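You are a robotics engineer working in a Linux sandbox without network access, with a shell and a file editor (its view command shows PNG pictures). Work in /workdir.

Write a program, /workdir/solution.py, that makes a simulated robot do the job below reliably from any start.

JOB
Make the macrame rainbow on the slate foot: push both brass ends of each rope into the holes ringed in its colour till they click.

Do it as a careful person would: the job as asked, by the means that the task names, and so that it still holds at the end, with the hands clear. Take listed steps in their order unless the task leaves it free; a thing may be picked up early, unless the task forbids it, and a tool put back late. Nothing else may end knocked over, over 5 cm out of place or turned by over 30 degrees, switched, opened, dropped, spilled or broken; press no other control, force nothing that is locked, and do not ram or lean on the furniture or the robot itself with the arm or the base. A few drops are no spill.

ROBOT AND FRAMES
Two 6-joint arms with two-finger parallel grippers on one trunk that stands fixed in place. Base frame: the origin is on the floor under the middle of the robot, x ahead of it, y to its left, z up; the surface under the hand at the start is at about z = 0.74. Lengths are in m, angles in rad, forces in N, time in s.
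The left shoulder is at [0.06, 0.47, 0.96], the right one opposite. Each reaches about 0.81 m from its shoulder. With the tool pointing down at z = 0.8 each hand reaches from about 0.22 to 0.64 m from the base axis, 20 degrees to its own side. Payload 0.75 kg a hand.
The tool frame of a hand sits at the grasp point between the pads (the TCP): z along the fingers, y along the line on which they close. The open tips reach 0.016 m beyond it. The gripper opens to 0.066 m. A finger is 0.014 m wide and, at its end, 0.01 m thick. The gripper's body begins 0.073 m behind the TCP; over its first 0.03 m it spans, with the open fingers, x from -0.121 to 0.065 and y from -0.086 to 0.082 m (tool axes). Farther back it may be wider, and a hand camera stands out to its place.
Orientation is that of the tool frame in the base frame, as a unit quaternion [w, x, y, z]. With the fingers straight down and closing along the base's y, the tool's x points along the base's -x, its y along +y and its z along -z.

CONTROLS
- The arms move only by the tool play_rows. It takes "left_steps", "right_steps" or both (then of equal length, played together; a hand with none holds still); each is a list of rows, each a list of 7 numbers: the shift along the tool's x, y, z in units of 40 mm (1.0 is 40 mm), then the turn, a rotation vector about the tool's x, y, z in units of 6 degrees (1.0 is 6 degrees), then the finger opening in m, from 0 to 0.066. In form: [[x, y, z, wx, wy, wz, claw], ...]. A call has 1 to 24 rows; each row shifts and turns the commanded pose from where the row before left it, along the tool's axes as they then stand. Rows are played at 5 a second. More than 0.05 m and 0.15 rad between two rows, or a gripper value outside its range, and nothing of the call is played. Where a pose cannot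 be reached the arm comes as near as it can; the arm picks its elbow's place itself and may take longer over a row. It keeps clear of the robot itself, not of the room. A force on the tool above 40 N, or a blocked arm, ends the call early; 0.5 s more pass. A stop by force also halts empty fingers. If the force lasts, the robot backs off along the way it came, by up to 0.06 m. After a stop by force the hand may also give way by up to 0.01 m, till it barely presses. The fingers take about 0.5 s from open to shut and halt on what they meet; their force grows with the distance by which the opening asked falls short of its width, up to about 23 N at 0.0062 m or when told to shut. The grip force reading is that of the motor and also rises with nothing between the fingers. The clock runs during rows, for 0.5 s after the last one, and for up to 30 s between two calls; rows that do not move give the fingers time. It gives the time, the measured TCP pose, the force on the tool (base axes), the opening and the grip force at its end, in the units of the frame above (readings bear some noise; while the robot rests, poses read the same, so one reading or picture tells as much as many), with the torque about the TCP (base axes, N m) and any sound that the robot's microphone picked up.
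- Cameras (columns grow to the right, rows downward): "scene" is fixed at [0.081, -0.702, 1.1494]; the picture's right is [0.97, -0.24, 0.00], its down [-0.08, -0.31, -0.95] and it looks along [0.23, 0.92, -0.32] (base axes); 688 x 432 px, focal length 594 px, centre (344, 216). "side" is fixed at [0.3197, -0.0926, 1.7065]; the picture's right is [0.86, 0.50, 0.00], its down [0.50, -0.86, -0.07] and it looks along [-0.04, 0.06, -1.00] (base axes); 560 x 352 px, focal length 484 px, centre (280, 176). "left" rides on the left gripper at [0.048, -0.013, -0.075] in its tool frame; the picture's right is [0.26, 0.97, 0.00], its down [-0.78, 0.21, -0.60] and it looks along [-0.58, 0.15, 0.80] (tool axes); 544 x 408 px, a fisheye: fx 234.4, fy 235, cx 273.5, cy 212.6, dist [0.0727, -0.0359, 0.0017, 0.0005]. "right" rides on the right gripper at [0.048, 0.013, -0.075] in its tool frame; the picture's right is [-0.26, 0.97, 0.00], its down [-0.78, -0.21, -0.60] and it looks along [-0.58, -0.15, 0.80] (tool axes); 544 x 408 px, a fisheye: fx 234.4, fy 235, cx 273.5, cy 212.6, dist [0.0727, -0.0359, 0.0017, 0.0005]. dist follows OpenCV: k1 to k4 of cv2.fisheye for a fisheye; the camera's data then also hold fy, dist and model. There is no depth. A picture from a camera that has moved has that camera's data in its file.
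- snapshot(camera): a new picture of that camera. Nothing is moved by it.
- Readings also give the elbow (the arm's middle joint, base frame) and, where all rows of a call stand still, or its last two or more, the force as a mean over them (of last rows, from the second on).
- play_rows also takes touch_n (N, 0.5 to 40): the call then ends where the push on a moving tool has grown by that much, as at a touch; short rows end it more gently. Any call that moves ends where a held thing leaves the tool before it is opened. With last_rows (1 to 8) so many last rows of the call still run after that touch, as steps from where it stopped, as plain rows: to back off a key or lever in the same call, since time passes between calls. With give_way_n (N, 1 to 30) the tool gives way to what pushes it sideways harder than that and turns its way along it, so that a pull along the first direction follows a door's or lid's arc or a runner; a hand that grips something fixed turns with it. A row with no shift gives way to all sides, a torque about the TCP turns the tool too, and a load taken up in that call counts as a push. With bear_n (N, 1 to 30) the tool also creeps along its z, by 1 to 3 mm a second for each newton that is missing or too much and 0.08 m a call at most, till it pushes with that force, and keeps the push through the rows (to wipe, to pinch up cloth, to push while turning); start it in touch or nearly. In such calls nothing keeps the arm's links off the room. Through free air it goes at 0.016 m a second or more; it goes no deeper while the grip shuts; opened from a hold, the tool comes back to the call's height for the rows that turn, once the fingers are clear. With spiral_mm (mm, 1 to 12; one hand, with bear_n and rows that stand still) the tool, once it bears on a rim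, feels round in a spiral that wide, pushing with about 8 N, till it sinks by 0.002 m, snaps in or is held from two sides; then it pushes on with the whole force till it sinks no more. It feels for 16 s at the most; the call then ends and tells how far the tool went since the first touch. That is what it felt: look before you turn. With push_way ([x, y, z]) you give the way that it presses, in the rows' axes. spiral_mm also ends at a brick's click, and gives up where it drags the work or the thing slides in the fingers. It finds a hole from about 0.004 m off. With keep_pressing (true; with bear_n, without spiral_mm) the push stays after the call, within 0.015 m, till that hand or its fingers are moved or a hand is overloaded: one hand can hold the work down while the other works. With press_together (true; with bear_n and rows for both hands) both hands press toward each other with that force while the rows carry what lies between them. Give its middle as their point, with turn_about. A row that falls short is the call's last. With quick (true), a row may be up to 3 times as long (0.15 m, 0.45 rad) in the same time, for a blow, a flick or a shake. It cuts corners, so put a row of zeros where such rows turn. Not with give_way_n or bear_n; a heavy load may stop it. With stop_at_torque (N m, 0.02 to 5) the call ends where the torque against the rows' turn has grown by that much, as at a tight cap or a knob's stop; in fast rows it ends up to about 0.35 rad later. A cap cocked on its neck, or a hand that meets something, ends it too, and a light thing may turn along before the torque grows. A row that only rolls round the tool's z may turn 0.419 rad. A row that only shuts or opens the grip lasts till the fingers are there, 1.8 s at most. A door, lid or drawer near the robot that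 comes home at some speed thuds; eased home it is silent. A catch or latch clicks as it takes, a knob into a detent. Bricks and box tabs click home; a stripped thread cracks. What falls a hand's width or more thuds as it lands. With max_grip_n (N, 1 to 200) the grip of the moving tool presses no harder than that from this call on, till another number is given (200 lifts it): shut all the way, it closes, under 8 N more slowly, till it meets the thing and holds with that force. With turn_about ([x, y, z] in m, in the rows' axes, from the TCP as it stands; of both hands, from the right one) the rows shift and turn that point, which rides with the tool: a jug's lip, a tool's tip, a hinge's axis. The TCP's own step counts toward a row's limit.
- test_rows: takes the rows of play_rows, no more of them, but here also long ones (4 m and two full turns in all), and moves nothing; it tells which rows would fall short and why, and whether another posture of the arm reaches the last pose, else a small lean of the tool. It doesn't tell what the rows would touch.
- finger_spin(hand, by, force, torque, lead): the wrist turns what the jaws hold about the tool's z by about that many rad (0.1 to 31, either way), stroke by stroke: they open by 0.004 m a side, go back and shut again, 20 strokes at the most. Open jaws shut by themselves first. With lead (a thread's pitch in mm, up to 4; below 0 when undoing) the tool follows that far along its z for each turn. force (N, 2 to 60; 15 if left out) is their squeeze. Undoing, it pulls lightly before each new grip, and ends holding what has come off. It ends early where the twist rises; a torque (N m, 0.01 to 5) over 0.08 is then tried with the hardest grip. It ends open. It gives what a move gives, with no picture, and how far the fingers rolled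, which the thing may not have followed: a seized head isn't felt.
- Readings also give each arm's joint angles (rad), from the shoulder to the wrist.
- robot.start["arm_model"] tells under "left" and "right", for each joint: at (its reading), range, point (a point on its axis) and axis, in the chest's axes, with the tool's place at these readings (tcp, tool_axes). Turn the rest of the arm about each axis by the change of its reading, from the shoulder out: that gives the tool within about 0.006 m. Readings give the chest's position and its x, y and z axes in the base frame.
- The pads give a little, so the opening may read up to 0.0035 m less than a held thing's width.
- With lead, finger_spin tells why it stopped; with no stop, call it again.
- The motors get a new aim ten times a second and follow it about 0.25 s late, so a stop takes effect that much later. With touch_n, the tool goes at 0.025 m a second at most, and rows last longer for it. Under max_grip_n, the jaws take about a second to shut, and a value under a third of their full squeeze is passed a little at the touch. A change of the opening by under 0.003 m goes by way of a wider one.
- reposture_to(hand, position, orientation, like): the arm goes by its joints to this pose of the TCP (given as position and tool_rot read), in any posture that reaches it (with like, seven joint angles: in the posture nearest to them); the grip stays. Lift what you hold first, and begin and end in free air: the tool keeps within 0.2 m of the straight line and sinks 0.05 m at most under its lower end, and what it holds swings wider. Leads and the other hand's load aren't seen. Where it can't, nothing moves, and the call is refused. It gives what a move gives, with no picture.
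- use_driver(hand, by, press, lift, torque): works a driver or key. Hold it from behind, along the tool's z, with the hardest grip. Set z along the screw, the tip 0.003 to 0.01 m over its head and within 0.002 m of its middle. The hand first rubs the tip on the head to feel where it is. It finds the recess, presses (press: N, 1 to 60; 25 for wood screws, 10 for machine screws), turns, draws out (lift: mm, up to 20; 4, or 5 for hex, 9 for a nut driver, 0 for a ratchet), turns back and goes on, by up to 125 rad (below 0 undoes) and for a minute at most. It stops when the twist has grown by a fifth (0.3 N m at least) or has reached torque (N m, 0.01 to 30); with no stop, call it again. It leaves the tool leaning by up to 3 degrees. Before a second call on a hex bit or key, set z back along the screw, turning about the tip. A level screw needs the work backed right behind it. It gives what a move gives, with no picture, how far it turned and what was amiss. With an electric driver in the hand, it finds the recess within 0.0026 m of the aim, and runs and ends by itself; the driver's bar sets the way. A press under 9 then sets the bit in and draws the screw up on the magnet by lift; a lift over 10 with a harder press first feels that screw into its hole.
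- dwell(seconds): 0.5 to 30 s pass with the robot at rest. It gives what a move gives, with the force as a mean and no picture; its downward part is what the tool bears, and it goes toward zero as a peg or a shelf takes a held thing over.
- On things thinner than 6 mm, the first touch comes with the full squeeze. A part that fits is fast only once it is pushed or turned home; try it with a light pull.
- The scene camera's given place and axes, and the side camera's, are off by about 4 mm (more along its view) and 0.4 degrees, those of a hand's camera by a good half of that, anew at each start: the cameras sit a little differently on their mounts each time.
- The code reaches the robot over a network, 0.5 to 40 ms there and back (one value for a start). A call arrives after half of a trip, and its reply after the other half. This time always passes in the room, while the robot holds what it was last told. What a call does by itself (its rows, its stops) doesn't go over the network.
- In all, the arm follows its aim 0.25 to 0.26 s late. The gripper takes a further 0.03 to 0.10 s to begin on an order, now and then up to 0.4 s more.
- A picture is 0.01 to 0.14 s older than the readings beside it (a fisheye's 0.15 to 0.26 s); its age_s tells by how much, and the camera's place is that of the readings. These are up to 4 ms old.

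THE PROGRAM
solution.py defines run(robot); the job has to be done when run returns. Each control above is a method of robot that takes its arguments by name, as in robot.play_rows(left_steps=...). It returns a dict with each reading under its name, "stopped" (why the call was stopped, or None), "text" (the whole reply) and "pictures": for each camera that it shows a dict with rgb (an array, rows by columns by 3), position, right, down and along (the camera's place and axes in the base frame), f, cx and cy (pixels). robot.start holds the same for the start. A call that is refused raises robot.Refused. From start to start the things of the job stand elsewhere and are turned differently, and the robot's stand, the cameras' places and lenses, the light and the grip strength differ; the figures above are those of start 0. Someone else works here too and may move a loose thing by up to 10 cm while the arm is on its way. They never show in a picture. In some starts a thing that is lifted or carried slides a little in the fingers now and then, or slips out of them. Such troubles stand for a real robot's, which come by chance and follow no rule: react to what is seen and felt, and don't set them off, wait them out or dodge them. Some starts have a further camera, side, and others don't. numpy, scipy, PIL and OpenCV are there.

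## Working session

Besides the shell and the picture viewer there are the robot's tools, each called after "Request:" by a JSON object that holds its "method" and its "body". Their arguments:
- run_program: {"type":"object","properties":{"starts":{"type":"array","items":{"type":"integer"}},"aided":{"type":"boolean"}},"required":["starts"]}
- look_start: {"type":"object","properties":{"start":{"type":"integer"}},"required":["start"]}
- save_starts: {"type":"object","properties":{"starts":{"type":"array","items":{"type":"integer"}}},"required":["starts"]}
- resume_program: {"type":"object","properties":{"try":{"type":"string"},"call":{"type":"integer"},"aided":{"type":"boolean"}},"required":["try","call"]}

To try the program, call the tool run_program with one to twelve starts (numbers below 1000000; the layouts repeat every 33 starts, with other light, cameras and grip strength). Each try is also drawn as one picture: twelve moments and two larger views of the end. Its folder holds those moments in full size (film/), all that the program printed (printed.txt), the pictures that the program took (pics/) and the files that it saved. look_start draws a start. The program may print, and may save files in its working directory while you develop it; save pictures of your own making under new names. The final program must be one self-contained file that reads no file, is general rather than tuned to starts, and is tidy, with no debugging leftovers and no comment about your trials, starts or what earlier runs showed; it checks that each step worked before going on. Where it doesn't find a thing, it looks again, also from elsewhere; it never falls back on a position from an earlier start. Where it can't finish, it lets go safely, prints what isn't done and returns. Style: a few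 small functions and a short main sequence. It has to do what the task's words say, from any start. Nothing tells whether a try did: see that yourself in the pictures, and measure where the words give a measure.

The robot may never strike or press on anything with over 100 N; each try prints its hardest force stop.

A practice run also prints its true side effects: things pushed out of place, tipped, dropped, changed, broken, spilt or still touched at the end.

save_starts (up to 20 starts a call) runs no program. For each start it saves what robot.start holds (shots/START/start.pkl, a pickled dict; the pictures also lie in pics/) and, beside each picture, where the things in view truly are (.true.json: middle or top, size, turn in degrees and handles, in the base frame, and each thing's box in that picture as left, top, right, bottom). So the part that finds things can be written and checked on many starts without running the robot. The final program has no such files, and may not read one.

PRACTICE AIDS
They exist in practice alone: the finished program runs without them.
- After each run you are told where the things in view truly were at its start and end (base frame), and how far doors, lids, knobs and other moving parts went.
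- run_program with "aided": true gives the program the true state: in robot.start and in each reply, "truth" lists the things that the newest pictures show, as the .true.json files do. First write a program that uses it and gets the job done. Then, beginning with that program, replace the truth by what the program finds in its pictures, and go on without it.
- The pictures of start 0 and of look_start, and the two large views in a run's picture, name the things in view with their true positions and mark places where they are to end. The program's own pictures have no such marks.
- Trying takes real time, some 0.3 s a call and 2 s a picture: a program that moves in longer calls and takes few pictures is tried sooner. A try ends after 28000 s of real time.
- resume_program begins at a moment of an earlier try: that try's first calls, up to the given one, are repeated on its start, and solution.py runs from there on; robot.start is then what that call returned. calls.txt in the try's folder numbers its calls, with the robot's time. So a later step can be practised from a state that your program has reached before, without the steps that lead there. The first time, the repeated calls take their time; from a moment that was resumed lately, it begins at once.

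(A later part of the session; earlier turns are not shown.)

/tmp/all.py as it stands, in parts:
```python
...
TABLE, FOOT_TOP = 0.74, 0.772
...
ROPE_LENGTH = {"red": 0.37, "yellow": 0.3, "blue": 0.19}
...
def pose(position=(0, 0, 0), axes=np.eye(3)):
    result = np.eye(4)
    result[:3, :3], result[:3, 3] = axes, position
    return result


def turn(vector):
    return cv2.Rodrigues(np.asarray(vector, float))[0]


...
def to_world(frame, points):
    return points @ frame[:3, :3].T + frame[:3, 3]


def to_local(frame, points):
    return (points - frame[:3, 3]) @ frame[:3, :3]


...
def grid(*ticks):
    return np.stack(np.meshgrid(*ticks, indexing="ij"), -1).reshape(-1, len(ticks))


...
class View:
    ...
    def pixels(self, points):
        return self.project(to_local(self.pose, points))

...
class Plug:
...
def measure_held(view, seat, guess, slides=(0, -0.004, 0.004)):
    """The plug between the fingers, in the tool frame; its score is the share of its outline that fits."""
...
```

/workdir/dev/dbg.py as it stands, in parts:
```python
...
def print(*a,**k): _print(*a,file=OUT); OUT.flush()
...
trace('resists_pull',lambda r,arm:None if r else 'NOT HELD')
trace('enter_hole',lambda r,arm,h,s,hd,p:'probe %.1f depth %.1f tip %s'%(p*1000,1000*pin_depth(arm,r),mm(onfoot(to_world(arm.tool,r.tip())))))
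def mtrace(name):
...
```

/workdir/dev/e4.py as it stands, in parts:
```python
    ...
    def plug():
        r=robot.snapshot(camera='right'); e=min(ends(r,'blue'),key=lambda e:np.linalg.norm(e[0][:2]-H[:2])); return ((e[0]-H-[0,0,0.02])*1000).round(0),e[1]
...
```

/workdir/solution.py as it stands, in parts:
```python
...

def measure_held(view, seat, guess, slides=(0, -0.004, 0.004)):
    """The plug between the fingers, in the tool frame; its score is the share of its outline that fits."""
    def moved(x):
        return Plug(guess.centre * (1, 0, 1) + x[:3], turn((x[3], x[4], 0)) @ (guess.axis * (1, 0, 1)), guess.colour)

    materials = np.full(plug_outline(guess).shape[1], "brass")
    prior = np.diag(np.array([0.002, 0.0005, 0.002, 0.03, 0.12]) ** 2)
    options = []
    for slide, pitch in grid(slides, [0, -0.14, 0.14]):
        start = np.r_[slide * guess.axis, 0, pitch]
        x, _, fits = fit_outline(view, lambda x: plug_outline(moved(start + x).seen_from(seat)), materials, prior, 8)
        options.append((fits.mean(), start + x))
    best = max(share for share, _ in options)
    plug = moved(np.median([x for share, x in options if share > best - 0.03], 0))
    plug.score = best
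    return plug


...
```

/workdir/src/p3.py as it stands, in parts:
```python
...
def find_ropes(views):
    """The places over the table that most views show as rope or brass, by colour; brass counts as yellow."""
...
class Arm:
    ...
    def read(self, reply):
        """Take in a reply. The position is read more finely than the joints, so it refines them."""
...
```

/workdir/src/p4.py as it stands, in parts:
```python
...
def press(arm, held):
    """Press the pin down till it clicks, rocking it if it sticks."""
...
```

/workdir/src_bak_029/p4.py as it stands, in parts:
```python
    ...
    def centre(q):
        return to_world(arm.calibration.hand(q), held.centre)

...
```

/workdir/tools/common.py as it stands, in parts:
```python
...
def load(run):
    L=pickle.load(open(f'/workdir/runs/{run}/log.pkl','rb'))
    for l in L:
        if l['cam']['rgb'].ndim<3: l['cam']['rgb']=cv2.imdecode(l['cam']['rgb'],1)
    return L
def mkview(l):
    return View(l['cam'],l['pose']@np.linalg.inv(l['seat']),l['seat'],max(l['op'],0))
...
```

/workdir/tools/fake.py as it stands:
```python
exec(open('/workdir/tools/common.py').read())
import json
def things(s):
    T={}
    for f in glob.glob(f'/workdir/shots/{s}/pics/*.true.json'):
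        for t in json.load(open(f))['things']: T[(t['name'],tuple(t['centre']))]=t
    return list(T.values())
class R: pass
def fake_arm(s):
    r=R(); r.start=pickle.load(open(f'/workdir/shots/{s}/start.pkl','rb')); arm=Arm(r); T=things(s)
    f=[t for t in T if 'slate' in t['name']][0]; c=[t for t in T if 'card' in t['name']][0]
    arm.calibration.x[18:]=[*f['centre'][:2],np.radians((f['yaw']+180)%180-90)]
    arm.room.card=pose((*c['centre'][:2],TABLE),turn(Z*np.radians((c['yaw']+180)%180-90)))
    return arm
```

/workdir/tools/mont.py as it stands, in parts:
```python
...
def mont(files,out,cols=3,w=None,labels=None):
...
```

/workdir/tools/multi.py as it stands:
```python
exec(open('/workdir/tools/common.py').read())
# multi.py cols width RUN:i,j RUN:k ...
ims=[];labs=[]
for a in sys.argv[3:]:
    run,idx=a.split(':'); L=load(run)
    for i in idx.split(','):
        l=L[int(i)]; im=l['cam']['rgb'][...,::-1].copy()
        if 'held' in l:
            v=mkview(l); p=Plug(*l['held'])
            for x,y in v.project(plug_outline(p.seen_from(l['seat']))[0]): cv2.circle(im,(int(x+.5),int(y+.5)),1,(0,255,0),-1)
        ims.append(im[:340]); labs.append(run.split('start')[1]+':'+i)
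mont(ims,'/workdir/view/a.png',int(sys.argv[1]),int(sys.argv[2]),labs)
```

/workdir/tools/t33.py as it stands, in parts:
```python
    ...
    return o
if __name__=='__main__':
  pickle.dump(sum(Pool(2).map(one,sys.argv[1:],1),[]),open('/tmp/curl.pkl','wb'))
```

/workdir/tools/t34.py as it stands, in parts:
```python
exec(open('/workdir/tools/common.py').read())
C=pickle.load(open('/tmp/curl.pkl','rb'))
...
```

```bash
cd /workdir; cat > /tmp/p2.py <<'E'
import re,numpy as np
np.set_printoptions(precision=2,suppress=True,linewidth=200)
R=[]
for l in open('/tmp/press.txt'):
    m=re.match(r'(\S+)\s+(\d+) (\w+)\s+(\w+)\s+h\s*(\S+) n(\d) (\w+)\s+d\s*(\S+) \| in\s+(\S+) tip (.*?) Fe (.*?)\| tilt (\S+) est \[(.*?)\] true \[(.*?)\] \| c (.*?) ang (\S+) yaw (\S+) fit (\S+)\| F1 (.*)',l)
    if not m: continue
    f=lambda s:np.array(s.replace(',',' ').split(),float)
    t=f(m[14]); off={'red':92,'yellow':64,'blue':36}[m[3]]
    R.append(dict(run=m[1],n=int(m[6]),stick=int(m[6])>1,d=float(m[8]),din=float(m[9]),tipx=f(m[10])[0],Fex=f(m[11])[0],Fey=f(m[11])[1],Fez=f(m[11])[2],tilt=float(m[12]),estp=f(m[13])[0],tx=t[0],ty=t[1]-np.sign(t[1])*off,cx=f(m[15])[0],cy=f(m[15])[1],cz=f(m[15])[2],ang=float(m[16]),fit=float(m[18]),F1x=f(m[19])[0],F1y=f(m[19])[1],F1z=f(m[19])[2],side=np.sign(t[1]),second=m[4]=='second'))
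K=[k for k in R[0] if k!='run']; A=np.array([[r[k] for k in K] for r in R],float); s=A[:,1]>0
print(len(A),s.sum())
for i,k in enumerate(K): print('%-6s easy %6.2f±%.2f  stick %6.2f±%.2f  corr %.2f  corr tx %.2f'%(k,A[~s,i].mean(),A[~s,i].std(),A[s,i].mean(),A[s,i].std(),np.corrcoef(A[:,i],s)[0,1],np.corrcoef(A[:,i],A[:,K.index('tx')])[0,1]))
for k in ('tx','ty','tilt'):
    v=A[:,K.index(k)]; print(k,[(x,int((v==x).sum()),int((s&(v==x)).sum())) for x in np.unique(v).tolist()])
for k in ('cx','cz','ang','Fex','F1z'):
    v=(A[:,K.index(k)]/2).round()*2; print(k,[(x,int((v==x).sum()),int((s&(v==x)).sum())) for x in np.unique(v).tolist()])
for run in sorted({r['run'] for r in R}):
    Q=[r for r in R if r['run']==run]; print(run,[r['n'] for r in Q],np.array([r['tx'] for r in Q]),np.array([r['cx'] for r in Q]),np.array([r['d'] for r in Q]).round())
E
python /tmp/p2.py
```

```text
195 36
n      easy   1.00±0.00  stick   2.64±0.89  corr 0.86  corr tx 0.45
stick  easy   0.00±0.00  stick   1.00±0.00  corr 1.00  corr tx 0.53
d      easy  15.41±2.61  stick  18.89±3.12  corr 0.45  corr tx 0.30
din    easy   4.93±0.99  stick   5.32±1.14  corr 0.15  corr tx 0.33
tipx   easy   0.25±0.72  stick  -0.26±0.53  corr -0.27  corr tx -0.54
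Fex    easy   0.04±3.25  stick  -3.69±3.35  corr -0.40  corr tx -0.53
Fey    easy  -1.86±3.69  stick  -4.28±3.97  corr -0.24  corr tx -0.27
Fez    easy   5.03±1.99  stick   5.61±2.53  corr 0.11  corr tx 0.18
tilt   easy   1.33±1.06  stick   2.14±1.36  corr 0.27  corr tx 0.41
estp   easy   0.07±1.64  stick  -0.25±1.01  corr -0.08  corr tx -0.01
tx     easy  -1.46±1.11  stick   0.31±1.05  corr 0.53  corr tx 1.00
ty     easy  -0.01±0.63  stick  -0.11±0.57  corr -0.07  corr tx -0.15
cx     easy   3.00±1.71  stick   4.74±1.98  corr 0.36  corr tx 0.46
cy     easy   0.08±0.21  stick   0.36±0.20  corr 0.47  corr tx 0.59
cz     easy  12.55±1.68  stick  11.93±2.20  corr -0.13  corr tx -0.27
ang    easy  63.79±4.52  stick  63.51±4.24  corr -0.02  corr tx 0.06
fit    easy   0.66±0.07  stick   0.69±0.07  corr 0.17  corr tx 0.29
F1x    easy  -2.68±2.03  stick  -3.54±1.57  corr -0.17  corr tx -0.29
F1y    easy  -3.51±2.71  stick  -4.25±2.31  corr -0.11  corr tx -0.13
F1z    easy  20.93±1.50  stick  20.88±1.17  corr -0.01  corr tx -0.01
side   easy  -0.02±1.00  stick   0.11±0.99  corr 0.05  corr tx 0.03
second easy   0.50±0.50  stick   0.44±0.50  corr -0.05  corr tx 0.02
tx [(-4.0, 3, 0), (-3.0, 23, 0), (-2.0, 58, 1), (-1.0, 51, 7), (0.0, 39, 13), (1.0, 16, 11), (2.0, 4, 3), (3.0, 1, 1)]
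ty [(-2.0, 1, 0), (-1.0, 36, 8), (0.0, 126, 24), (1.0, 31, 4), (2.0, 1, 0)]
tilt [(0.0, 34, 2), (1.0, 81, 12), (2.0, 50, 10), (3.0, 19, 6), (4.0, 8, 4), (5.0, 1, 1), (6.0, 1, 1), (7.0, 1, 0)]
cx [(-2.0, 1, 0), (0.0, 18, 0), (2.0, 69, 5), (4.0, 74, 20), (6.0, 29, 8), (8.0, 3, 2), (12.0, 1, 1)]
cz [(8.0, 7, 3), (10.0, 30, 11), (12.0, 82, 14), (14.0, 62, 5), (16.0, 11, 2), (18.0, 2, 0), (20.0, 1, 1)]
ang [(48.0, 1, 0), (52.0, 5, 0), (56.0, 4, 0), (58.0, 7, 4), (60.0, 25, 7), (62.0, 46, 8), (64.0, 39, 8), (66.0, 31, 2), (68.0, 19, 2), (70.0, 9, 2), (72.0, 5, 2), (74.0, 1, 0), (76.0, 2, 1), (86.0, 1, 0)]
Fex [(-12.0, 2, 2), (-8.0, 4, 2), (-6.0, 13, 6), (-4.0, 38, 16), (-2.0, 22, 2), (0.0, 57, 6), (2.0, 25, 1), (4.0, 24, 0), (6.0, 4, 0), (8.0, 6, 1)]
F1z [(16.0, 1, 0), (18.0, 17, 3), (20.0, 90, 18), (22.0, 75, 15), (24.0, 12, 0)]
030_start0 [1, 1, 1, 1, 1, 1] [-2.  2. -1. -3. -2. -0.] [4.3 6.7 7.  1.2 2.4 3.1] [15. 15. 14. 15. 14. 15.]
030_start10 [1, 1, 1] [-1. -1. -2.] [4.1 1.7 5.4] [14. 15. 16.]
030_start12 [1, 1, 1, 1] [-1. -1. -2. -1.] [4.5 1.9 3.1 0.2] [14. 14. 14. 14.]
030_start13 [1, 1, 1, 1, 3, 1] [-0. -2.  0. -2. -1. -1.] [5.3 2.4 6.2 0.3 2.7 3.2] [13. 15. 14. 15. 23. 14.]
030_start14 [2, 1, 1, 1] [ 0. -3. -2. -0.] [4.7 1.7 2.6 4. ] [18. 16. 15. 15.]
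030_start19 [1, 1, 1, 1, 1, 1] [-3. -0. -3. -2. -1. -2.] [2.1 2.8 1.2 0.2 4.4 0.6] [14. 13. 14. 14. 14. 15.]
030_start2 [1, 1, 1, 1, 1, 1] [-2. -2. -3. -3. -2. -0.] [ 1.9  2.   4.2 -0.6  2.7  2.8] [15. 15. 14. 15. 15. 21.]
030_start21 [5] [-1.] [1.9] [22.]
030_start4 [3, 1, 1] [-1. -3. -2.] [3.8 1.3 1.1] [18. 14. 14.]
030_start5 [1, 1, 1, 1, 1, 1] [ 0. -2. -1. -1. -3. -1.] [6.  0.7 2.2 3.5 3.8 3.9] [25. 22. 22. 24. 17. 23.]
030_start7 [1, 1, 1, 1, 1, 1] [-2.  0. -2. -2. -2. -0.] [1.1 2.4 2.6 1.1 3.2 4.9] [15. 14. 14. 14. 14. 14.]
030_start9 [2, 1, 2, 1, 2, 3] [ 0. -0. -1. -1.  1.  0.] [3.8 3.9 4.5 0.9 1.8 4.6] [18. 18. 18. 15. 18. 23.]
031_start0 [2, 1, 1, 1, 1, 1] [-0. -0. -2. -3. -1. -1.] [4.5 4.2 3.5 6.3 4.9 3.1] [18. 14. 15. 14. 14. 14.]
031_start10 [1, 1, 2, 2, 1, 1] [-2. -1.  1. -1. -3. -1.] [ 2.4 -0.7  5.9  8.7 -0.2 -0.2] [14. 19. 16. 16. 14. 17.]
031_start12 [1, 1, 1, 1, 1, 1] [-2. -1. -3. -4. -1. -4.] [1.9 2.7 2.5 3.9 2.1 2.9] [14. 14. 14. 14. 14. 14.]
031_start14 [2, 2, 1, 5, 1, 1] [-1.  1.  0. -0.  0. -1.] [3.1 2.1 4.2 5.4 4.5 2.5] [21. 20. 15. 18. 22. 14.]
031_start21 [1, 3, 1, 1, 1, 1] [-2.  1. -3. -2. -2. -0.] [4.4 4.8 2.4 0.7 2.  2.5] [13. 22. 14. 14. 14. 13.]
031_start4 [1, 1, 1, 1, 1, 1] [-2. -4. -2. -3. -2. -1.] [ 6.1 -0.3  5.   5.1  2.8  2.2] [16. 17. 14. 21. 15. 14.]
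031_start41 [1, 1, 1, 1, 1, 1] [-3. -1. -2. -1. -2. -2.] [1.1 2.8 1.3 2.5 1.5 2.4] [14. 14. 14. 14. 14. 14.]
031_start44 [1, 1, 1, 1, 1, 3] [-2. -2. -1. -1.  1.  1.] [2.9 1.9 1.4 4.1 5.6 6.5] [15. 15. 15. 14. 14. 18.]
031_start48 [1, 2, 1, 1, 1, 1] [-2. -0. -2. -2. -3. -1.] [3.6 4.5 5.7 1.4 1.6 3.3] [14. 19. 16. 18. 14. 15.]
031_start52 [1, 1, 1, 3, 1, 1] [-1. -3. -2.  1. -2. -1.] [ 5.3  3.5 -0.8  7.5  2.5  4.4] [14. 15. 14. 15. 15. 14.]
031_start53 [3, 1, 1, 1, 1, 2] [ 1. -1. -1. -1.  1.  0.] [5.7 1.  4.  4.2 2.1 3.4] [15. 16. 14. 15. 14. 15.]
032_start10 [3, 1, 1, 2, 1, 1] [ 0. -2. -2.  0.  0. -0.] [5.2 4.8 3.5 4.1 3.4 5.2] [17. 14. 15. 20. 14. 14.]
032_start15 [1, 2, 1, 1, 2, 1] [-0. -2. -2. -2.  0. -3.] [5.5 2.9 4.1 0.7 5.  5.4] [14. 22. 14. 15. 25. 16.]
032_start17 [1, 1, 1, 1, 2, 1] [ 1. -1. -1. -2. -1.  0.] [4.7 3.1 5.3 4.4 4.6 2.4] [14. 14. 14. 14. 14. 14.]
032_start20 [1, 1, 1, 1, 1, 1] [-2. -2.  0. -3.  0.  0.] [0.4 0.9 5.3 2.8 2.8 2.2] [14. 15. 15. 15. 14. 14.]
032_start3 [3, 1, 1, 1, 2, 3] [ 2. -1. -1.  1.  1.  0.] [4.8 4.7 4.3 4.3 5.6 5.3] [15. 14. 13. 14. 15. 15.]
032_start33 [5, 1, 1, 1, 1, 1] [ 1. -2. -2. -1. -2.  1.] [3.9 1.5 5.4 5.4 4.4 3.4] [22. 20. 16. 18. 20. 23.]
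032_start37 [1, 1, 1, 1, 1, 2] [ 0. -3. -2. -2. -1.  2.] [3.3 1.1 2.4 1.9 4.7 4. ] [14. 14. 14. 14. 14. 24.]
032_start39 [1, 1, 1, 1, 1, 1] [-2. -3. -2. -1. -1. -1.] [4.  2.1 2.1 1.8 2.1 3.8] [14. 14. 14. 14. 14. 15.]
032_start43 [1, 1, 1, 2, 1, 1] [ 0. -2. -0.  3. -3. -3.] [ 6.7  2.5  3.6 12.7 -1.1  4.5] [17. 17. 16. 24. 16. 14.]
032_start5 [1, 1, 1, 1, 4, 1] [-1. -2. -2. -1.  0.  0.] [5.5 4.1 5.2 0.8 4.  3.6] [25. 24. 25. 20. 22. 24.]
032_start6 [1, 1, 1, 1, 3, 3] [-2. -1. -2. -3.  1.  1.] [3.5 2.1 3.9 4.1 6.9 4.1] [14. 15. 14. 14. 16. 21.]
032_start8 [2, 1, 1, 2, 1, 1] [ 2.  0. -1. -0. -2. -1.] [3.5 1.8 2.3 4.3 1.8 1.2] [21. 16. 15. 16. 15. 17.]
```

```bash
cd /workdir; cat > tools/t35.py <<'E'
# error of the held plug's centre, relative to the foot, against the truth, for other priors
exec(open('/workdir/tools/common.py').read())
from multiprocessing import Pool
src=open('/workdir/src/p2.py').read(); s=src[src.index('def measure_held('):]
F={}
for sy in (0.0005,0.0002,0.0001,0.00005):
    exec(s.replace('0.002, 0.0005, 0.002','0.002, %g, 0.002'%sy)); F[sy]=measure_held
def one(run):
    try: L=pickle.load(open(f'/workdir/runs/{run}/log.pkl','rb'))
    except Exception: return []
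    o=[]
    for k,l in enumerate(L):
        if 'held' not in l or 'enter_hole' not in l['fn']: continue
        l['cam']['rgb']=cv2.imdecode(l['cam']['rgb'],1); v=mkview(l)
        p=Plug(*l['held']); c=to_world(l['tool'],p.centre+0.007*p.axis)
        T=[t for t in l['truth'] if 'brass' in t['name']]; ft=[t for t in l['truth'] if 'slate' in t['name']]
        if not T or not ft: continue
        t=min(T,key=lambda t:np.linalg.norm(np.array(t['centre'])-c))
        Ft=pose(np.array(ft[0]['centre'])+[0,0,0.016],turn(Z*np.radians((ft[0]['yaw']+180)%180-90))); true=to_local(Ft,np.array(t['centre']))
        r=dict(run=run,k=k,rings=l['rings'],true=true,tilt=t['tilt'],op=l['op'])
        for sy,f in F.items():
            m=f(v,l['seat'],Plug(*l['guess'])); r[sy]=(to_local(l['foot'],to_world(l['tool'],m.centre+0.007*m.axis))-true,m.centre,m.axis,m.score)
        o.append(r)
    return o
if __name__=='__main__':
    R=sum(Pool(2).map(one,sys.argv[1:],1),[]); pickle.dump(R,open('/tmp/held.pkl','wb'))
    R=[r for r in R if np.abs(r[0.0005][0]).max()<0.008]
    for sy in F:
        E=np.array([r[sy][0] for r in R])*1000; C=np.array([r[sy][1] for r in R])*1000
        print(sy,len(R),'mean',E.mean(0),'sd',E.std(0),'c',C.mean(0),C.std(0),'corr x with c',[round(np.corrcoef(E[:,0],C[:,i])[0,1],2) for i in range(3)],'fit',np.mean([r[sy][3] for r in R]))
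E
time python tools/t35.py $(cd runs; ls -d 031_* 032_*)
```

```text
0.0005 180 mean [-0.022 -0.067  0.479] sd [1.486 0.431 0.432] c [ 3.452  0.152 12.469] [1.89  0.243 1.83 ] corr x with c [np.float64(-0.55), np.float64(-0.75), np.float64(0.39)] fit 0.6608585858585859
0.0002 180 mean [ 0.424 -0.162  0.37 ] sd [1.065 0.399 0.38 ] c [ 3.333  0.044 12.953] [1.804 0.099 1.816] corr x with c [np.float64(-0.4), np.float64(-0.5), np.float64(0.24)] fit 0.6451178451178451
0.0001 180 mean [ 0.556 -0.194  0.321] sd [0.912 0.392 0.342] c [ 3.3    0.011 13.122] [1.758 0.031 1.821] corr x with c [np.float64(-0.27), np.float64(-0.21), np.float64(0.19)] fit 0.6351851851851852
5e-05 180 mean [ 0.597 -0.2    0.314] sd [0.882 0.392 0.345] c [ 3.293  0.003 13.151] [1.746 0.015 1.833] corr x with c [np.float64(-0.22), np.float64(-0.07), np.float64(0.21)] fit 0.6347643097643098
real	0m53.430s
user	1m45.043s
sys	0m0.375s
```

```bash
cd /workdir; python - <<'E'
s=open('tools/t35.py').read()
s=s.replace("for sy in (0.0005,0.0002,0.0001,0.00005):\n    exec(s.replace('0.002, 0.0005, 0.002','0.002, %g, 0.002'%sy))","for sy in (0.0005,0.03,0.012,0.004):\n    exec(s if sy==0.0005 else s.replace('0.002, 0.0005, 0.002, 0.03','0.002, 0.00005, 0.002, %g'%sy))")
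s=s.replace("r[sy]=(to_local(l['foot'],to_world(l['tool'],m.centre+0.007*m.axis))-true,m.centre,m.axis,m.score)","r[sy]=(to_local(l['foot'],to_world(l['tool'],m.centre+0.007*m.axis))-true,m.centre,m.axis,m.score,np.degrees(np.arccos(-(l['tool'][:3,:3]@m.axis)[2])),(l['tool'][:3,:3]@m.axis)@l['foot'][:3,:3])")
s+='''        print('    pct',np.percentile(E[:,0],[0,2,10,50,90,98,100]),'tilt err rms',np.sqrt(np.mean([(r[sy][4]-r['tilt'])**2 for r in R])).round(2),'true tilt',np.mean([r['tilt'] for r in R]).round(2),'pitch',np.degrees(np.mean([r[sy][5][:2] for r in R],0)),np.degrees(np.std([r[sy][5][:2] for r in R],0)))
'''
open('tools/t35.py','w').write(s)
E
python tools/t35.py $(cd runs; ls -d 030_* 031_* 032_*)
```

```text
0.0005 254 mean [ 0.074 -0.074  0.455] sd [1.441 0.422 0.419] c [ 3.312  0.128 12.534] [1.886 0.235 1.848] corr x with c [np.float64(-0.59), np.float64(-0.74), np.float64(0.37)] fit 0.6608804581245525
    pct [-4.578 -2.842 -2.018  0.282  1.768  2.438  3.611] tilt err rms 1.48 true tilt 1.55 pitch [0.043 0.038] [1.737 0.305]
0.03 254 mean [ 0.592 -0.183  0.308] sd [0.882 0.389 0.342] c [ 3.18   0.003 13.118] [1.737 0.015 1.865] corr x with c [np.float64(-0.26), np.float64(-0.06), np.float64(0.22)] fit 0.6383917919350991
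    pct [-1.937 -1.402 -0.518  0.571  1.766  2.315  3.304] tilt err rms 1.39 true tilt 1.55 pitch [-0.449  0.15 ] [1.913 0.363]
0.012 254 mean [ 0.668 -0.203  0.304] sd [0.875 0.392 0.347] c [ 3.169  0.004 13.146] [1.733 0.014 1.899] corr x with c [np.float64(-0.25), np.float64(-0.01), np.float64(0.24)] fit 0.6287282271534241
    pct [-2.124 -1.243 -0.466  0.631  1.837  2.195  3.34 ] tilt err rms 1.33 true tilt 1.55 pitch [-0.071 -0.021] [1.841 0.372]
0.004 254 mean [ 0.681 -0.209  0.304] sd [0.882 0.392 0.351] c [ 3.17   0.006 13.145] [1.734 0.015 1.911] corr x with c [np.float64(-0.26), np.float64(-0.02), np.float64(0.25)] fit 0.6244929611071344
    pct [-2.055 -1.312 -0.371  0.69   1.841  2.284  3.358] tilt err rms 1.41 true tilt 1.55 pitch [ 0.049 -0.077] [1.915 0.397]
```

```bash
cd /workdir; grep -h enter_hole runs/03[012]_*/trace.txt | awk '{print $6}' | sort | uniq -c; grep -B1 -h "enter_hole" runs/03[012]_*/trace.txt | grep "depth [-012]\.\|depth -"; grep -l "depth [-012]\.\|depth -" runs/03[012]_*/trace.txt; python tools/multi.py 3 544 032_start10:66,67,68,72,73,74 032_start43:64,65,72 032_start15:86,87,95 ; grep -v "glide\|settle\|bear" runs/032_start10/trace.txt | sed -n '/v54\]/,$p' | cut -c1-170
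```

```text
    195 -1.0
      3 -3.5
[109 135s v22] enter_hole probe -1.0 depth 1.0 tip [ 1.6 92.9 -1. ] (12.7s)
[213 260s v41] enter_hole probe -1.0 depth 2.6 tip [-1.5 65.1 -2.6] (22.1s)
[501 613s v94] enter_hole probe -1.0 depth 0.3 tip [ 0.3 38.1 -0.3] (31.8s)
runs/031_start21/trace.txt
runs/032_start3/trace.txt
runs/032_start43/trace.txt
```

View /workdir/view/a.png

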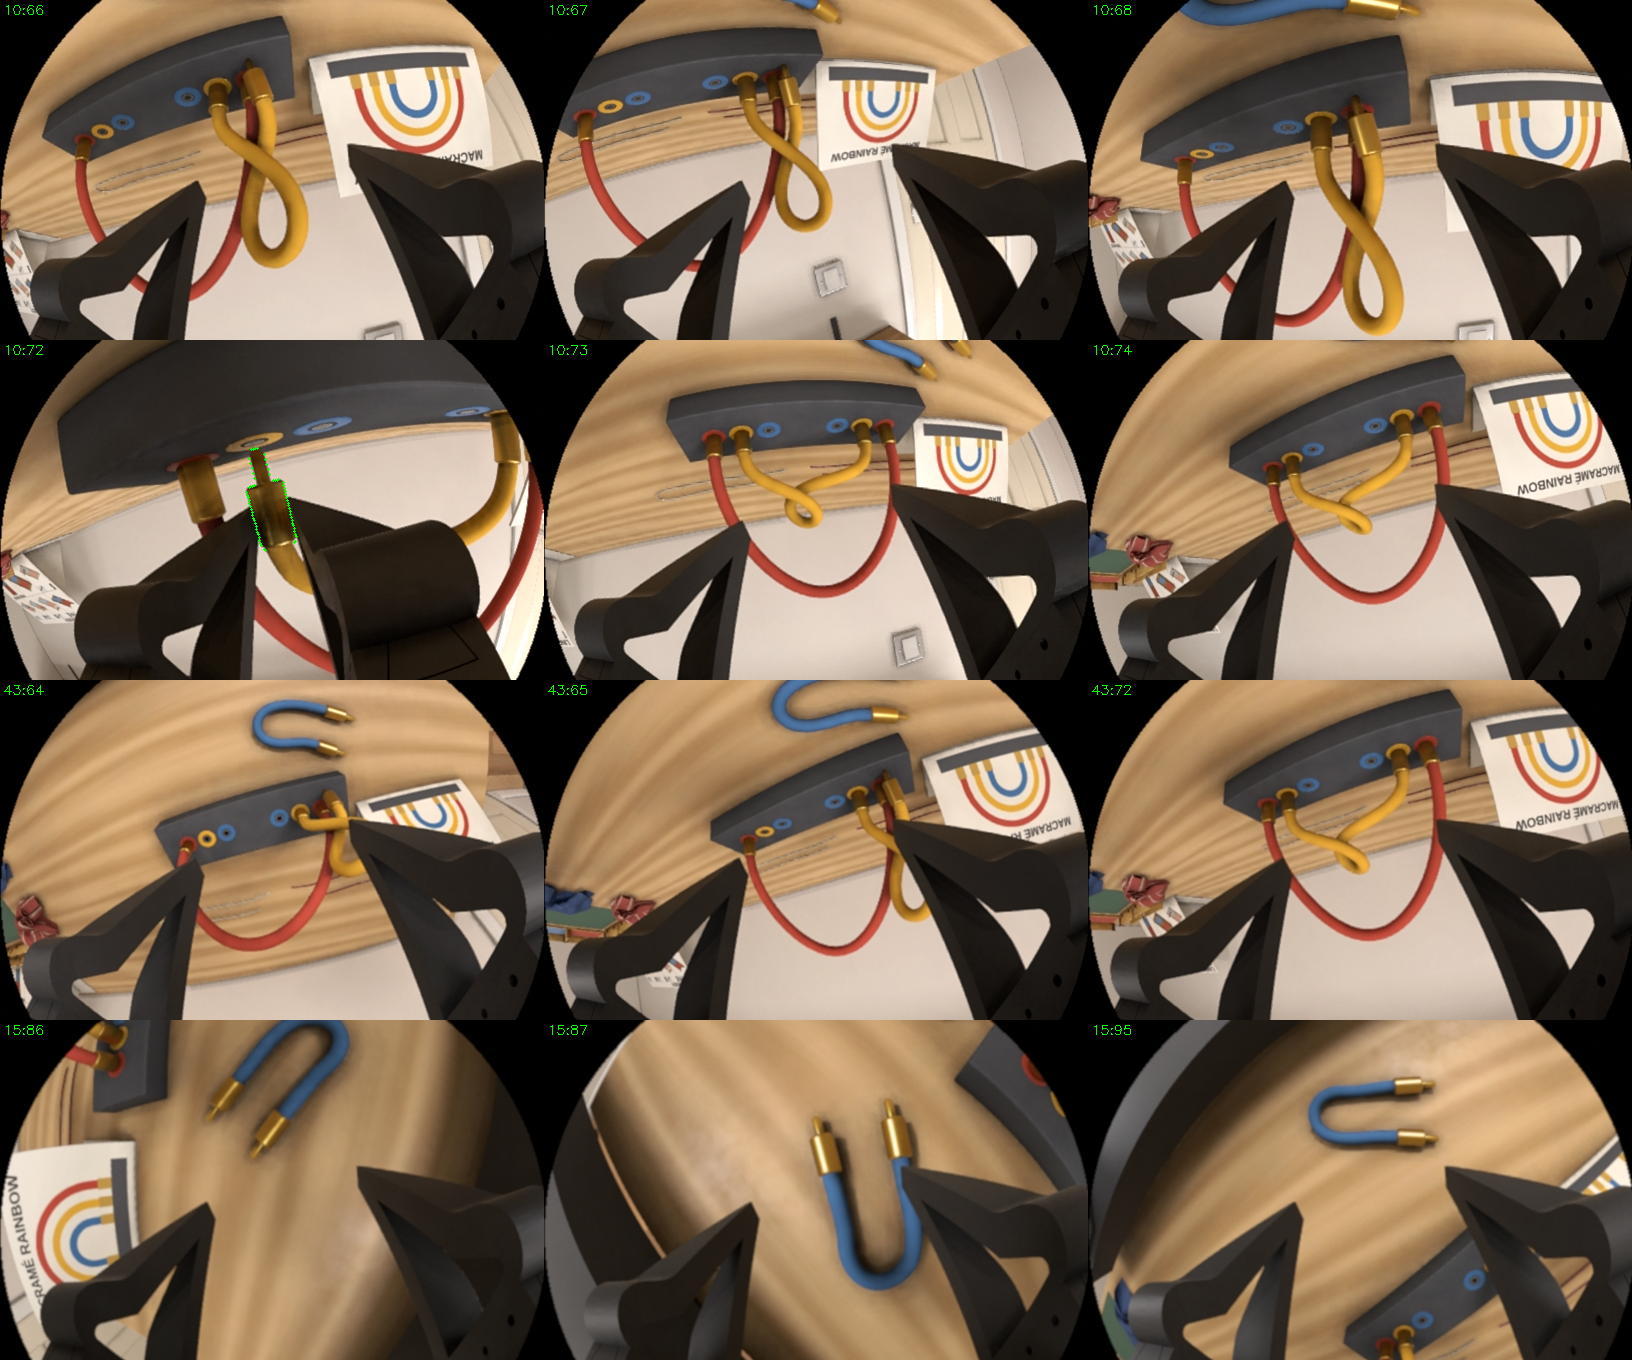

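```bash
cd /workdir; cat > tools/t36.py <<'E'
# cache all surveys of loose ropes: plugs, raw cells, top-down picture
exec(open('/workdir/tools/t22.py').read().split("if __name__")[0])
import re
flat=flattened
def flattened(c): return c
def one(run):
    try: L=load(run)
    except Exception: return []
    o=[]
    for line in open(f'/workdir/runs/{run}/trace.txt'):
        m=re.search(r'v(\d+)\] loose_ends (\w+) (.*)',line)
        if m: last=m
        if 'plan_grasp' not in line: continue
        k,colour=int(last[1]),last[2]; l=L[k]
        if l['seated'][colour] or colour=='blue': continue
        P=[(np.array(a.split(),float)/1000,np.array(b.split(),float)) for a,b in re.findall(r'@\[(.*?)\]\[(.*?)\]',last[3])]
        if not P: continue
        views=[mkview(L[i]) for i in l['survey']]; ropes=find_ropes(views); V=views[-1]; c,ax=P[0]
        xs,ys=np.arange(0.14,-0.14,-0.0007)+c[0]-0.08*ax[0],np.arange(0.14,-0.14,-0.0007)+c[1]-0.08*ax[1]
        G=grid(xs,ys,[TABLE+0.007]).reshape(len(xs),len(ys),3)
        im=cv2.remap(V.picture['rgb'][...,::-1].copy(),V.pixels(G).astype(np.float32),None,1)
        o.append(dict(name='%s:%d'%(run,k),colour=colour,P=P,raw=ropes[colour],cells=flat(ropes[colour]),im=im,o=(xs[0],ys[0])))
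    return o
if __name__=='__main__':
  pickle.dump(sum(Pool(2).map(one,sys.argv[1:],1),[]),open('/tmp/cross.pkl','wb'))
E
python tools/t36.py $(cd runs; ls -d 028_* 029_* 030_* 031_* 032_*)
cat > tools/t37.py <<'E'
exec(open('/workdir/tools/common.py').read())
C=pickle.load(open('/tmp/cross.pkl','rb'))
def trace(plug,cells):
    rope, turns = cKDTree(np.vstack([cells, [plug.centre] * 5])[:, :2]), np.linspace(-0.9, 0.9, 13)
    paths, ways, costs = plug.centre[None, None, :2], np.arctan2(-plug.axis[1:2], -plug.axis[:1]), np.zeros(1)
    for _ in np.arange(0.02, ROPE_LENGTH[plug.colour], 0.01):
        ways, paths = (ways[:, None] + turns).ravel(), np.repeat(paths, len(turns), 0)
        places = paths[:, -1] + 0.01 * np.c_[np.cos(ways), np.sin(ways)]
        costs = (costs[:, None] + turns ** 2).ravel() + np.minimum(rope.query(places, 5)[0].mean(1) / 0.005, 2.5) ** 2
        order = np.argsort(costs)
        distinct = np.unique(np.c_[places / 0.004, ways / 0.25][order].round(), axis=0, return_index=True)[1]
        keep = order[np.sort(distinct)[:300]]
        paths, ways, costs = np.concatenate([paths, places[:, None]], 1)[keep], ways[keep], costs[keep]
    return paths[0]
ims=[];lab=[]
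for c in C:
  for n,(ce,ax) in enumerate(c['P']):
    path=trace(Plug(ce,ax,c['colour']),c['cells'])
    gaps=np.linalg.norm(path[:,None]-path,axis=2)+np.tri(len(path),k=6)
    i,j=np.unravel_index(gaps.argmin(),gaps.shape)
    if gaps.min()>0.009: continue
    def leg(i,cells): return cells[cKDTree(path[max(i-3,0):i+4]).query(cells[:,:2])[0]<0.006,2]-TABLE
    a,b=leg(i,c['raw']),leg(j,c['raw']); fa,fb=leg(i,c['cells']),leg(j,c['cells'])
    print('%-16s %d %-6s gap %.0f i %d j %d raw %.1f %.1f low %d %d flat %.1f %.1f'%(c['name'],n,c['colour'],1000*gaps.min(),i,j,1000*a.mean(),1000*b.mean(),(a<0.008).sum(),(b<0.008).sum(),1000*fa.mean(),1000*fb.mean()))
    if n==0:
        im=c['im'].copy(); f=lambda x,y:(int((c['o'][1]-y)/0.0007),int((c['o'][0]-x)/0.0007))
        for p in path[:2]: cv2.circle(im,f(*p),3,(0,255,0),-1)
        for p in path[2:]: cv2.circle(im,f(*p),1,(255,0,0),-1)
        ims.append(im); lab.append('%s %s'%(c['name'],'TOP' if a.mean()>b.mean() else 'under'))
print(len(C)); mont(ims,'/workdir/view/a.png',6,330,lab)
E
python tools/t37.py
```

```text
028_start1:11    0 red    gap 1 i 13 j 22 raw 15.2 13.7 low 20 23 flat 8.5 8.5
028_start13:11   0 red    gap 1 i 13 j 24 raw 12.5 13.4 low 42 33 flat 8.5 10.4
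028_start13:11   1 red    gap 0 i 15 j 23 raw 14.9 22.7 low 30 21 flat 8.3 8.5
028_start16:11   0 red    gap 0 i 7 j 31 raw 16.2 17.1 low 26 36 flat 8.5 8.5
028_start16:17   0 red    gap 3 i 14 j 30 raw 39.2 38.4 low 20 34 flat 46.9 44.7
028_start16:33   0 red    gap 2 i 3 j 17 raw 15.5 14.5 low 32 24 flat 8.4 8.4
028_start16:39   0 red    gap 2 i 14 j 30 raw 40.3 39.3 low 19 34 flat 48.9 46.6
028_start16:47   0 red    gap 1 i 4 j 30 raw 17.6 18.6 low 36 36 flat 8.5 8.5
028_start16:55   0 red    gap 3 i 10 j 31 raw 15.1 15.1 low 13 19 flat 8.5 8.2
028_start16:61   0 red    gap 2 i 1 j 21 raw 30.9 31.8 low 20 18 flat 26.8 30.6
028_start3:9     0 red    gap 5 i 6 j 34 raw 17.7 20.6 low 46 20 flat 8.5 9.0
028_start3:9     1 red    gap 2 i 4 j 32 raw 20.1 16.5 low 25 47 flat 9.0 8.4
028_start4:56    0 yellow gap 1 i 5 j 19 raw 13.8 14.1 low 38 37 flat 8.4 8.4
029_start0:52    0 yellow gap 3 i 9 j 19 raw 33.5 35.2 low 37 32 flat 34.5 35.3
029_start0:52    1 yellow gap 3 i 7 j 22 raw 29.0 30.4 low 30 42 flat 26.0 28.2
029_start0:58    0 yellow gap 0 i 14 j 26 raw 17.6 20.1 low 32 23 flat 13.3 18.6
029_start0:58    1 yellow gap 1 i 7 j 19 raw 29.1 27.8 low 22 25 flat 26.1 24.8
029_start1:11    0 red    gap 4 i 14 j 22 raw 17.2 16.6 low 24 24 flat 8.6 8.5
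029_start1:18    0 red    gap 4 i 13 j 23 raw 20.3 21.6 low 30 35 flat 8.6 8.5
029_start1:24    0 red    gap 2 i 13 j 22 raw 19.8 21.0 low 27 34 flat 8.5 8.4
029_start1:30    0 red    gap 1 i 4 j 31 raw 22.9 24.3 low 35 38 flat 17.5 16.8
029_start1:36    0 red    gap 1 i 9 j 26 raw 19.9 19.4 low 41 41 flat 8.5 8.5
029_start10:42   0 yellow gap 5 i 6 j 24 raw 25.2 31.5 low 41 37 flat 21.4 28.6
029_start10:42   1 yellow gap 4 i 6 j 24 raw 31.6 26.1 low 34 38 flat 28.7 23.5
029_start10:49   0 yellow gap 1 i 1 j 27 raw 27.1 26.9 low 31 32 flat 27.0 26.5
029_start10:49   1 yellow gap 3 i 7 j 24 raw 24.8 34.1 low 39 47 flat 16.2 37.9
029_start10:57   0 yellow gap 5 i 5 j 27 raw 27.8 35.8 low 42 17 flat 12.6 41.1
029_start10:57   1 yellow gap 1 i 1 j 28 raw 23.0 27.2 low 29 21 flat 9.4 14.7
029_start10:66   0 yellow gap 5 i 5 j 26 raw 24.4 17.6 low 37 34 flat 8.6 8.5
029_start10:66   1 yellow gap 2 i 5 j 25 raw 17.6 24.1 low 44 36 flat 8.5 8.6
029_start10:74   0 yellow gap 3 i 4 j 27 raw 20.9 21.5 low 40 29 flat 8.5 8.6
029_start10:74   1 yellow gap 4 i 4 j 27 raw 20.3 20.2 low 42 28 flat 8.4 8.6
029_start10:83   0 yellow gap 3 i 5 j 26 raw 24.9 19.6 low 39 38 flat 9.2 8.5
029_start10:83   1 yellow gap 4 i 5 j 25 raw 20.1 22.7 low 43 37 flat 8.5 8.7
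029_start10:90   0 yellow gap 0 i 4 j 26 raw 29.0 39.7 low 39 21 flat 22.5 45.8
029_start10:98   0 yellow gap 5 i 4 j 27 raw 23.8 21.4 low 41 31 flat 8.5 8.6
029_start10:98   1 yellow gap 3 i 2 j 28 raw 19.5 21.0 low 37 27 flat 8.5 8.5
029_start10:107  0 yellow gap 3 i 4 j 27 raw 19.5 20.0 low 45 31 flat 8.5 8.6
029_start10:113  0 yellow gap 4 i 5 j 26 raw 24.7 20.0 low 41 34 flat 8.6 10.9
029_start10:113  1 yellow gap 5 i 4 j 26 raw 19.2 23.5 low 41 34 flat 10.5 8.6
029_start16:11   0 red    gap 1 i 5 j 20 raw 18.3 17.2 low 40 29 flat 8.5 8.5
029_start18:11   0 red    gap 1 i 5 j 34 raw 17.0 17.3 low 40 29 flat 8.6 8.5
029_start18:11   1 red    gap 1 i 9 j 18 raw 15.3 17.1 low 32 28 flat 8.5 8.5
029_start3:9     0 red    gap 5 i 5 j 32 raw 19.6 22.3 low 31 41 flat 8.8 14.6
029_start3:9     1 red    gap 6 i 6 j 34 raw 22.4 19.4 low 39 23 flat 14.3 8.7
030_start0:47    0 yellow gap 0 i 8 j 21 raw 30.6 32.9 low 39 39 flat 28.1 28.3
030_start0:47    1 yellow gap 3 i 8 j 21 raw 33.9 31.7 low 39 42 flat 32.4 25.6
030_start10:37   0 yellow gap 1 i 6 j 24 raw 30.4 28.0 low 36 39 flat 25.6 26.7
030_start10:37   1 yellow gap 2 i 6 j 24 raw 28.3 30.3 low 39 35 flat 27.2 25.8
030_start10:44   0 yellow gap 1 i 1 j 27 raw 26.8 26.4 low 29 31 flat 24.7 23.9
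030_start10:44   1 yellow gap 4 i 7 j 24 raw 27.1 35.2 low 40 45 flat 18.1 39.6
030_start10:52   0 yellow gap 1 i 5 j 26 raw 34.4 34.4 low 43 34 flat 36.4 35.2
030_start10:52   1 yellow gap 4 i 6 j 24 raw 30.4 33.0 low 48 38 flat 31.5 33.7
030_start10:61   0 yellow gap 3 i 5 j 26 raw 22.7 20.0 low 39 38 flat 8.5 8.5
030_start10:61   1 yellow gap 3 i 5 j 24 raw 18.8 21.8 low 48 40 flat 8.4 8.4
030_start10:69   0 yellow gap 3 i 3 j 27 raw 21.5 21.7 low 34 30 flat 8.6 8.5
030_start10:69   1 yellow gap 3 i 4 j 27 raw 20.3 21.1 low 41 29 flat 8.4 8.5
030_start13:11   0 red    gap 1 i 6 j 34 raw 15.2 15.2 low 42 32 flat 8.4 8.4
030_start13:11   1 red    gap 2 i 13 j 26 raw 25.1 19.2 low 26 31 flat 14.3 8.3
030_start19:34   0 red    gap 1 i 7 j 27 raw 12.6 15.1 low 48 43 flat 10.0 12.1
030_start19:34   1 red    gap 1 i 8 j 27 raw 18.9 19.2 low 46 45 flat 8.5 8.5
031_start10:39   0 yellow gap 4 i 6 j 24 raw 27.3 29.9 low 39 38 flat 24.9 23.9
031_start10:39   1 yellow gap 2 i 6 j 24 raw 29.7 27.3 low 39 43 flat 23.6 25.0
031_start10:47   0 yellow gap 5 i 7 j 23 raw 29.7 35.0 low 42 47 flat 27.8 40.1
031_start10:47   1 yellow gap 1 i 0 j 28 raw 19.7 22.7 low 25 25 flat 16.3 21.5
031_start10:55   0 yellow gap 1 i 4 j 27 raw 28.0 26.8 low 42 33 flat 22.3 14.9
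031_start10:63   0 yellow gap 4 i 5 j 26 raw 26.7 18.6 low 40 32 flat 13.1 10.3
031_start10:71   0 yellow gap 3 i 6 j 25 raw 17.3 20.1 low 46 37 flat 8.4 8.7
031_start10:71   1 yellow gap 3 i 5 j 25 raw 22.0 17.5 low 40 40 flat 8.6 8.5
031_start48:43   0 red    gap 3 i 6 j 32 raw 27.1 26.4 low 34 34 flat 21.6 19.6
031_start48:51   1 red    gap 5 i 12 j 25 raw 20.5 27.5 low 23 21 flat 12.6 28.4
032_start10:39   0 yellow gap 5 i 6 j 25 raw 26.5 31.2 low 39 37 flat 25.6 26.4
032_start10:39   1 yellow gap 4 i 6 j 24 raw 32.3 26.4 low 36 38 flat 29.0 25.6
032_start10:47   0 yellow gap 2 i 7 j 24 raw 31.8 35.9 low 39 43 flat 35.0 41.6
032_start10:47   1 yellow gap 4 i 6 j 23 raw 35.9 32.4 low 44 38 flat 42.4 36.1
032_start10:55   0 yellow gap 7 i 2 j 28 raw 27.1 28.5 low 29 26 flat 19.7 15.8
032_start10:55   1 yellow gap 1 i 3 j 27 raw 35.8 27.7 low 25 30 flat 41.3 14.9
032_start15:9    1 red    gap 2 i 8 j 30 raw 13.3 13.6 low 41 42 flat 9.8 9.8
032_start3:9     0 red    gap 5 i 5 j 32 raw 19.4 22.6 low 35 40 flat 8.7 14.1
032_start3:9     1 red    gap 4 i 7 j 35 raw 21.2 19.2 low 44 21 flat 13.4 8.6
032_start33:36   0 red    gap 4 i 12 j 30 raw 12.8 13.0 low 43 38 flat 8.6 8.6
032_start37:41   0 yellow gap 3 i 7 j 25 raw 18.8 19.9 low 33 29 flat 8.5 12.4
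032_start37:41   1 yellow gap 5 i 11 j 27 raw 23.9 26.6 low 26 9 flat 26.9 28.3
032_start43:39   0 yellow gap 5 i 7 j 24 raw 25.6 29.6 low 39 40 flat 21.4 23.0
032_start43:39   1 yellow gap 5 i 6 j 25 raw 29.5 27.7 low 38 38 flat 22.1 24.9
032_start43:47   0 yellow gap 4 i 6 j 23 raw 34.4 37.8 low 42 44 flat 41.1 45.4
032_start43:47   1 yellow gap 1 i 7 j 24 raw 31.4 37.2 low 40 44 flat 34.4 44.4
032_start43:55   0 yellow gap 5 i 3 j 28 raw 32.9 33.9 low 28 28 flat 34.0 30.1
032_start43:55   1 yellow gap 3 i 4 j 26 raw 42.4 32.0 low 21 35 flat 53.9 26.9
216
```

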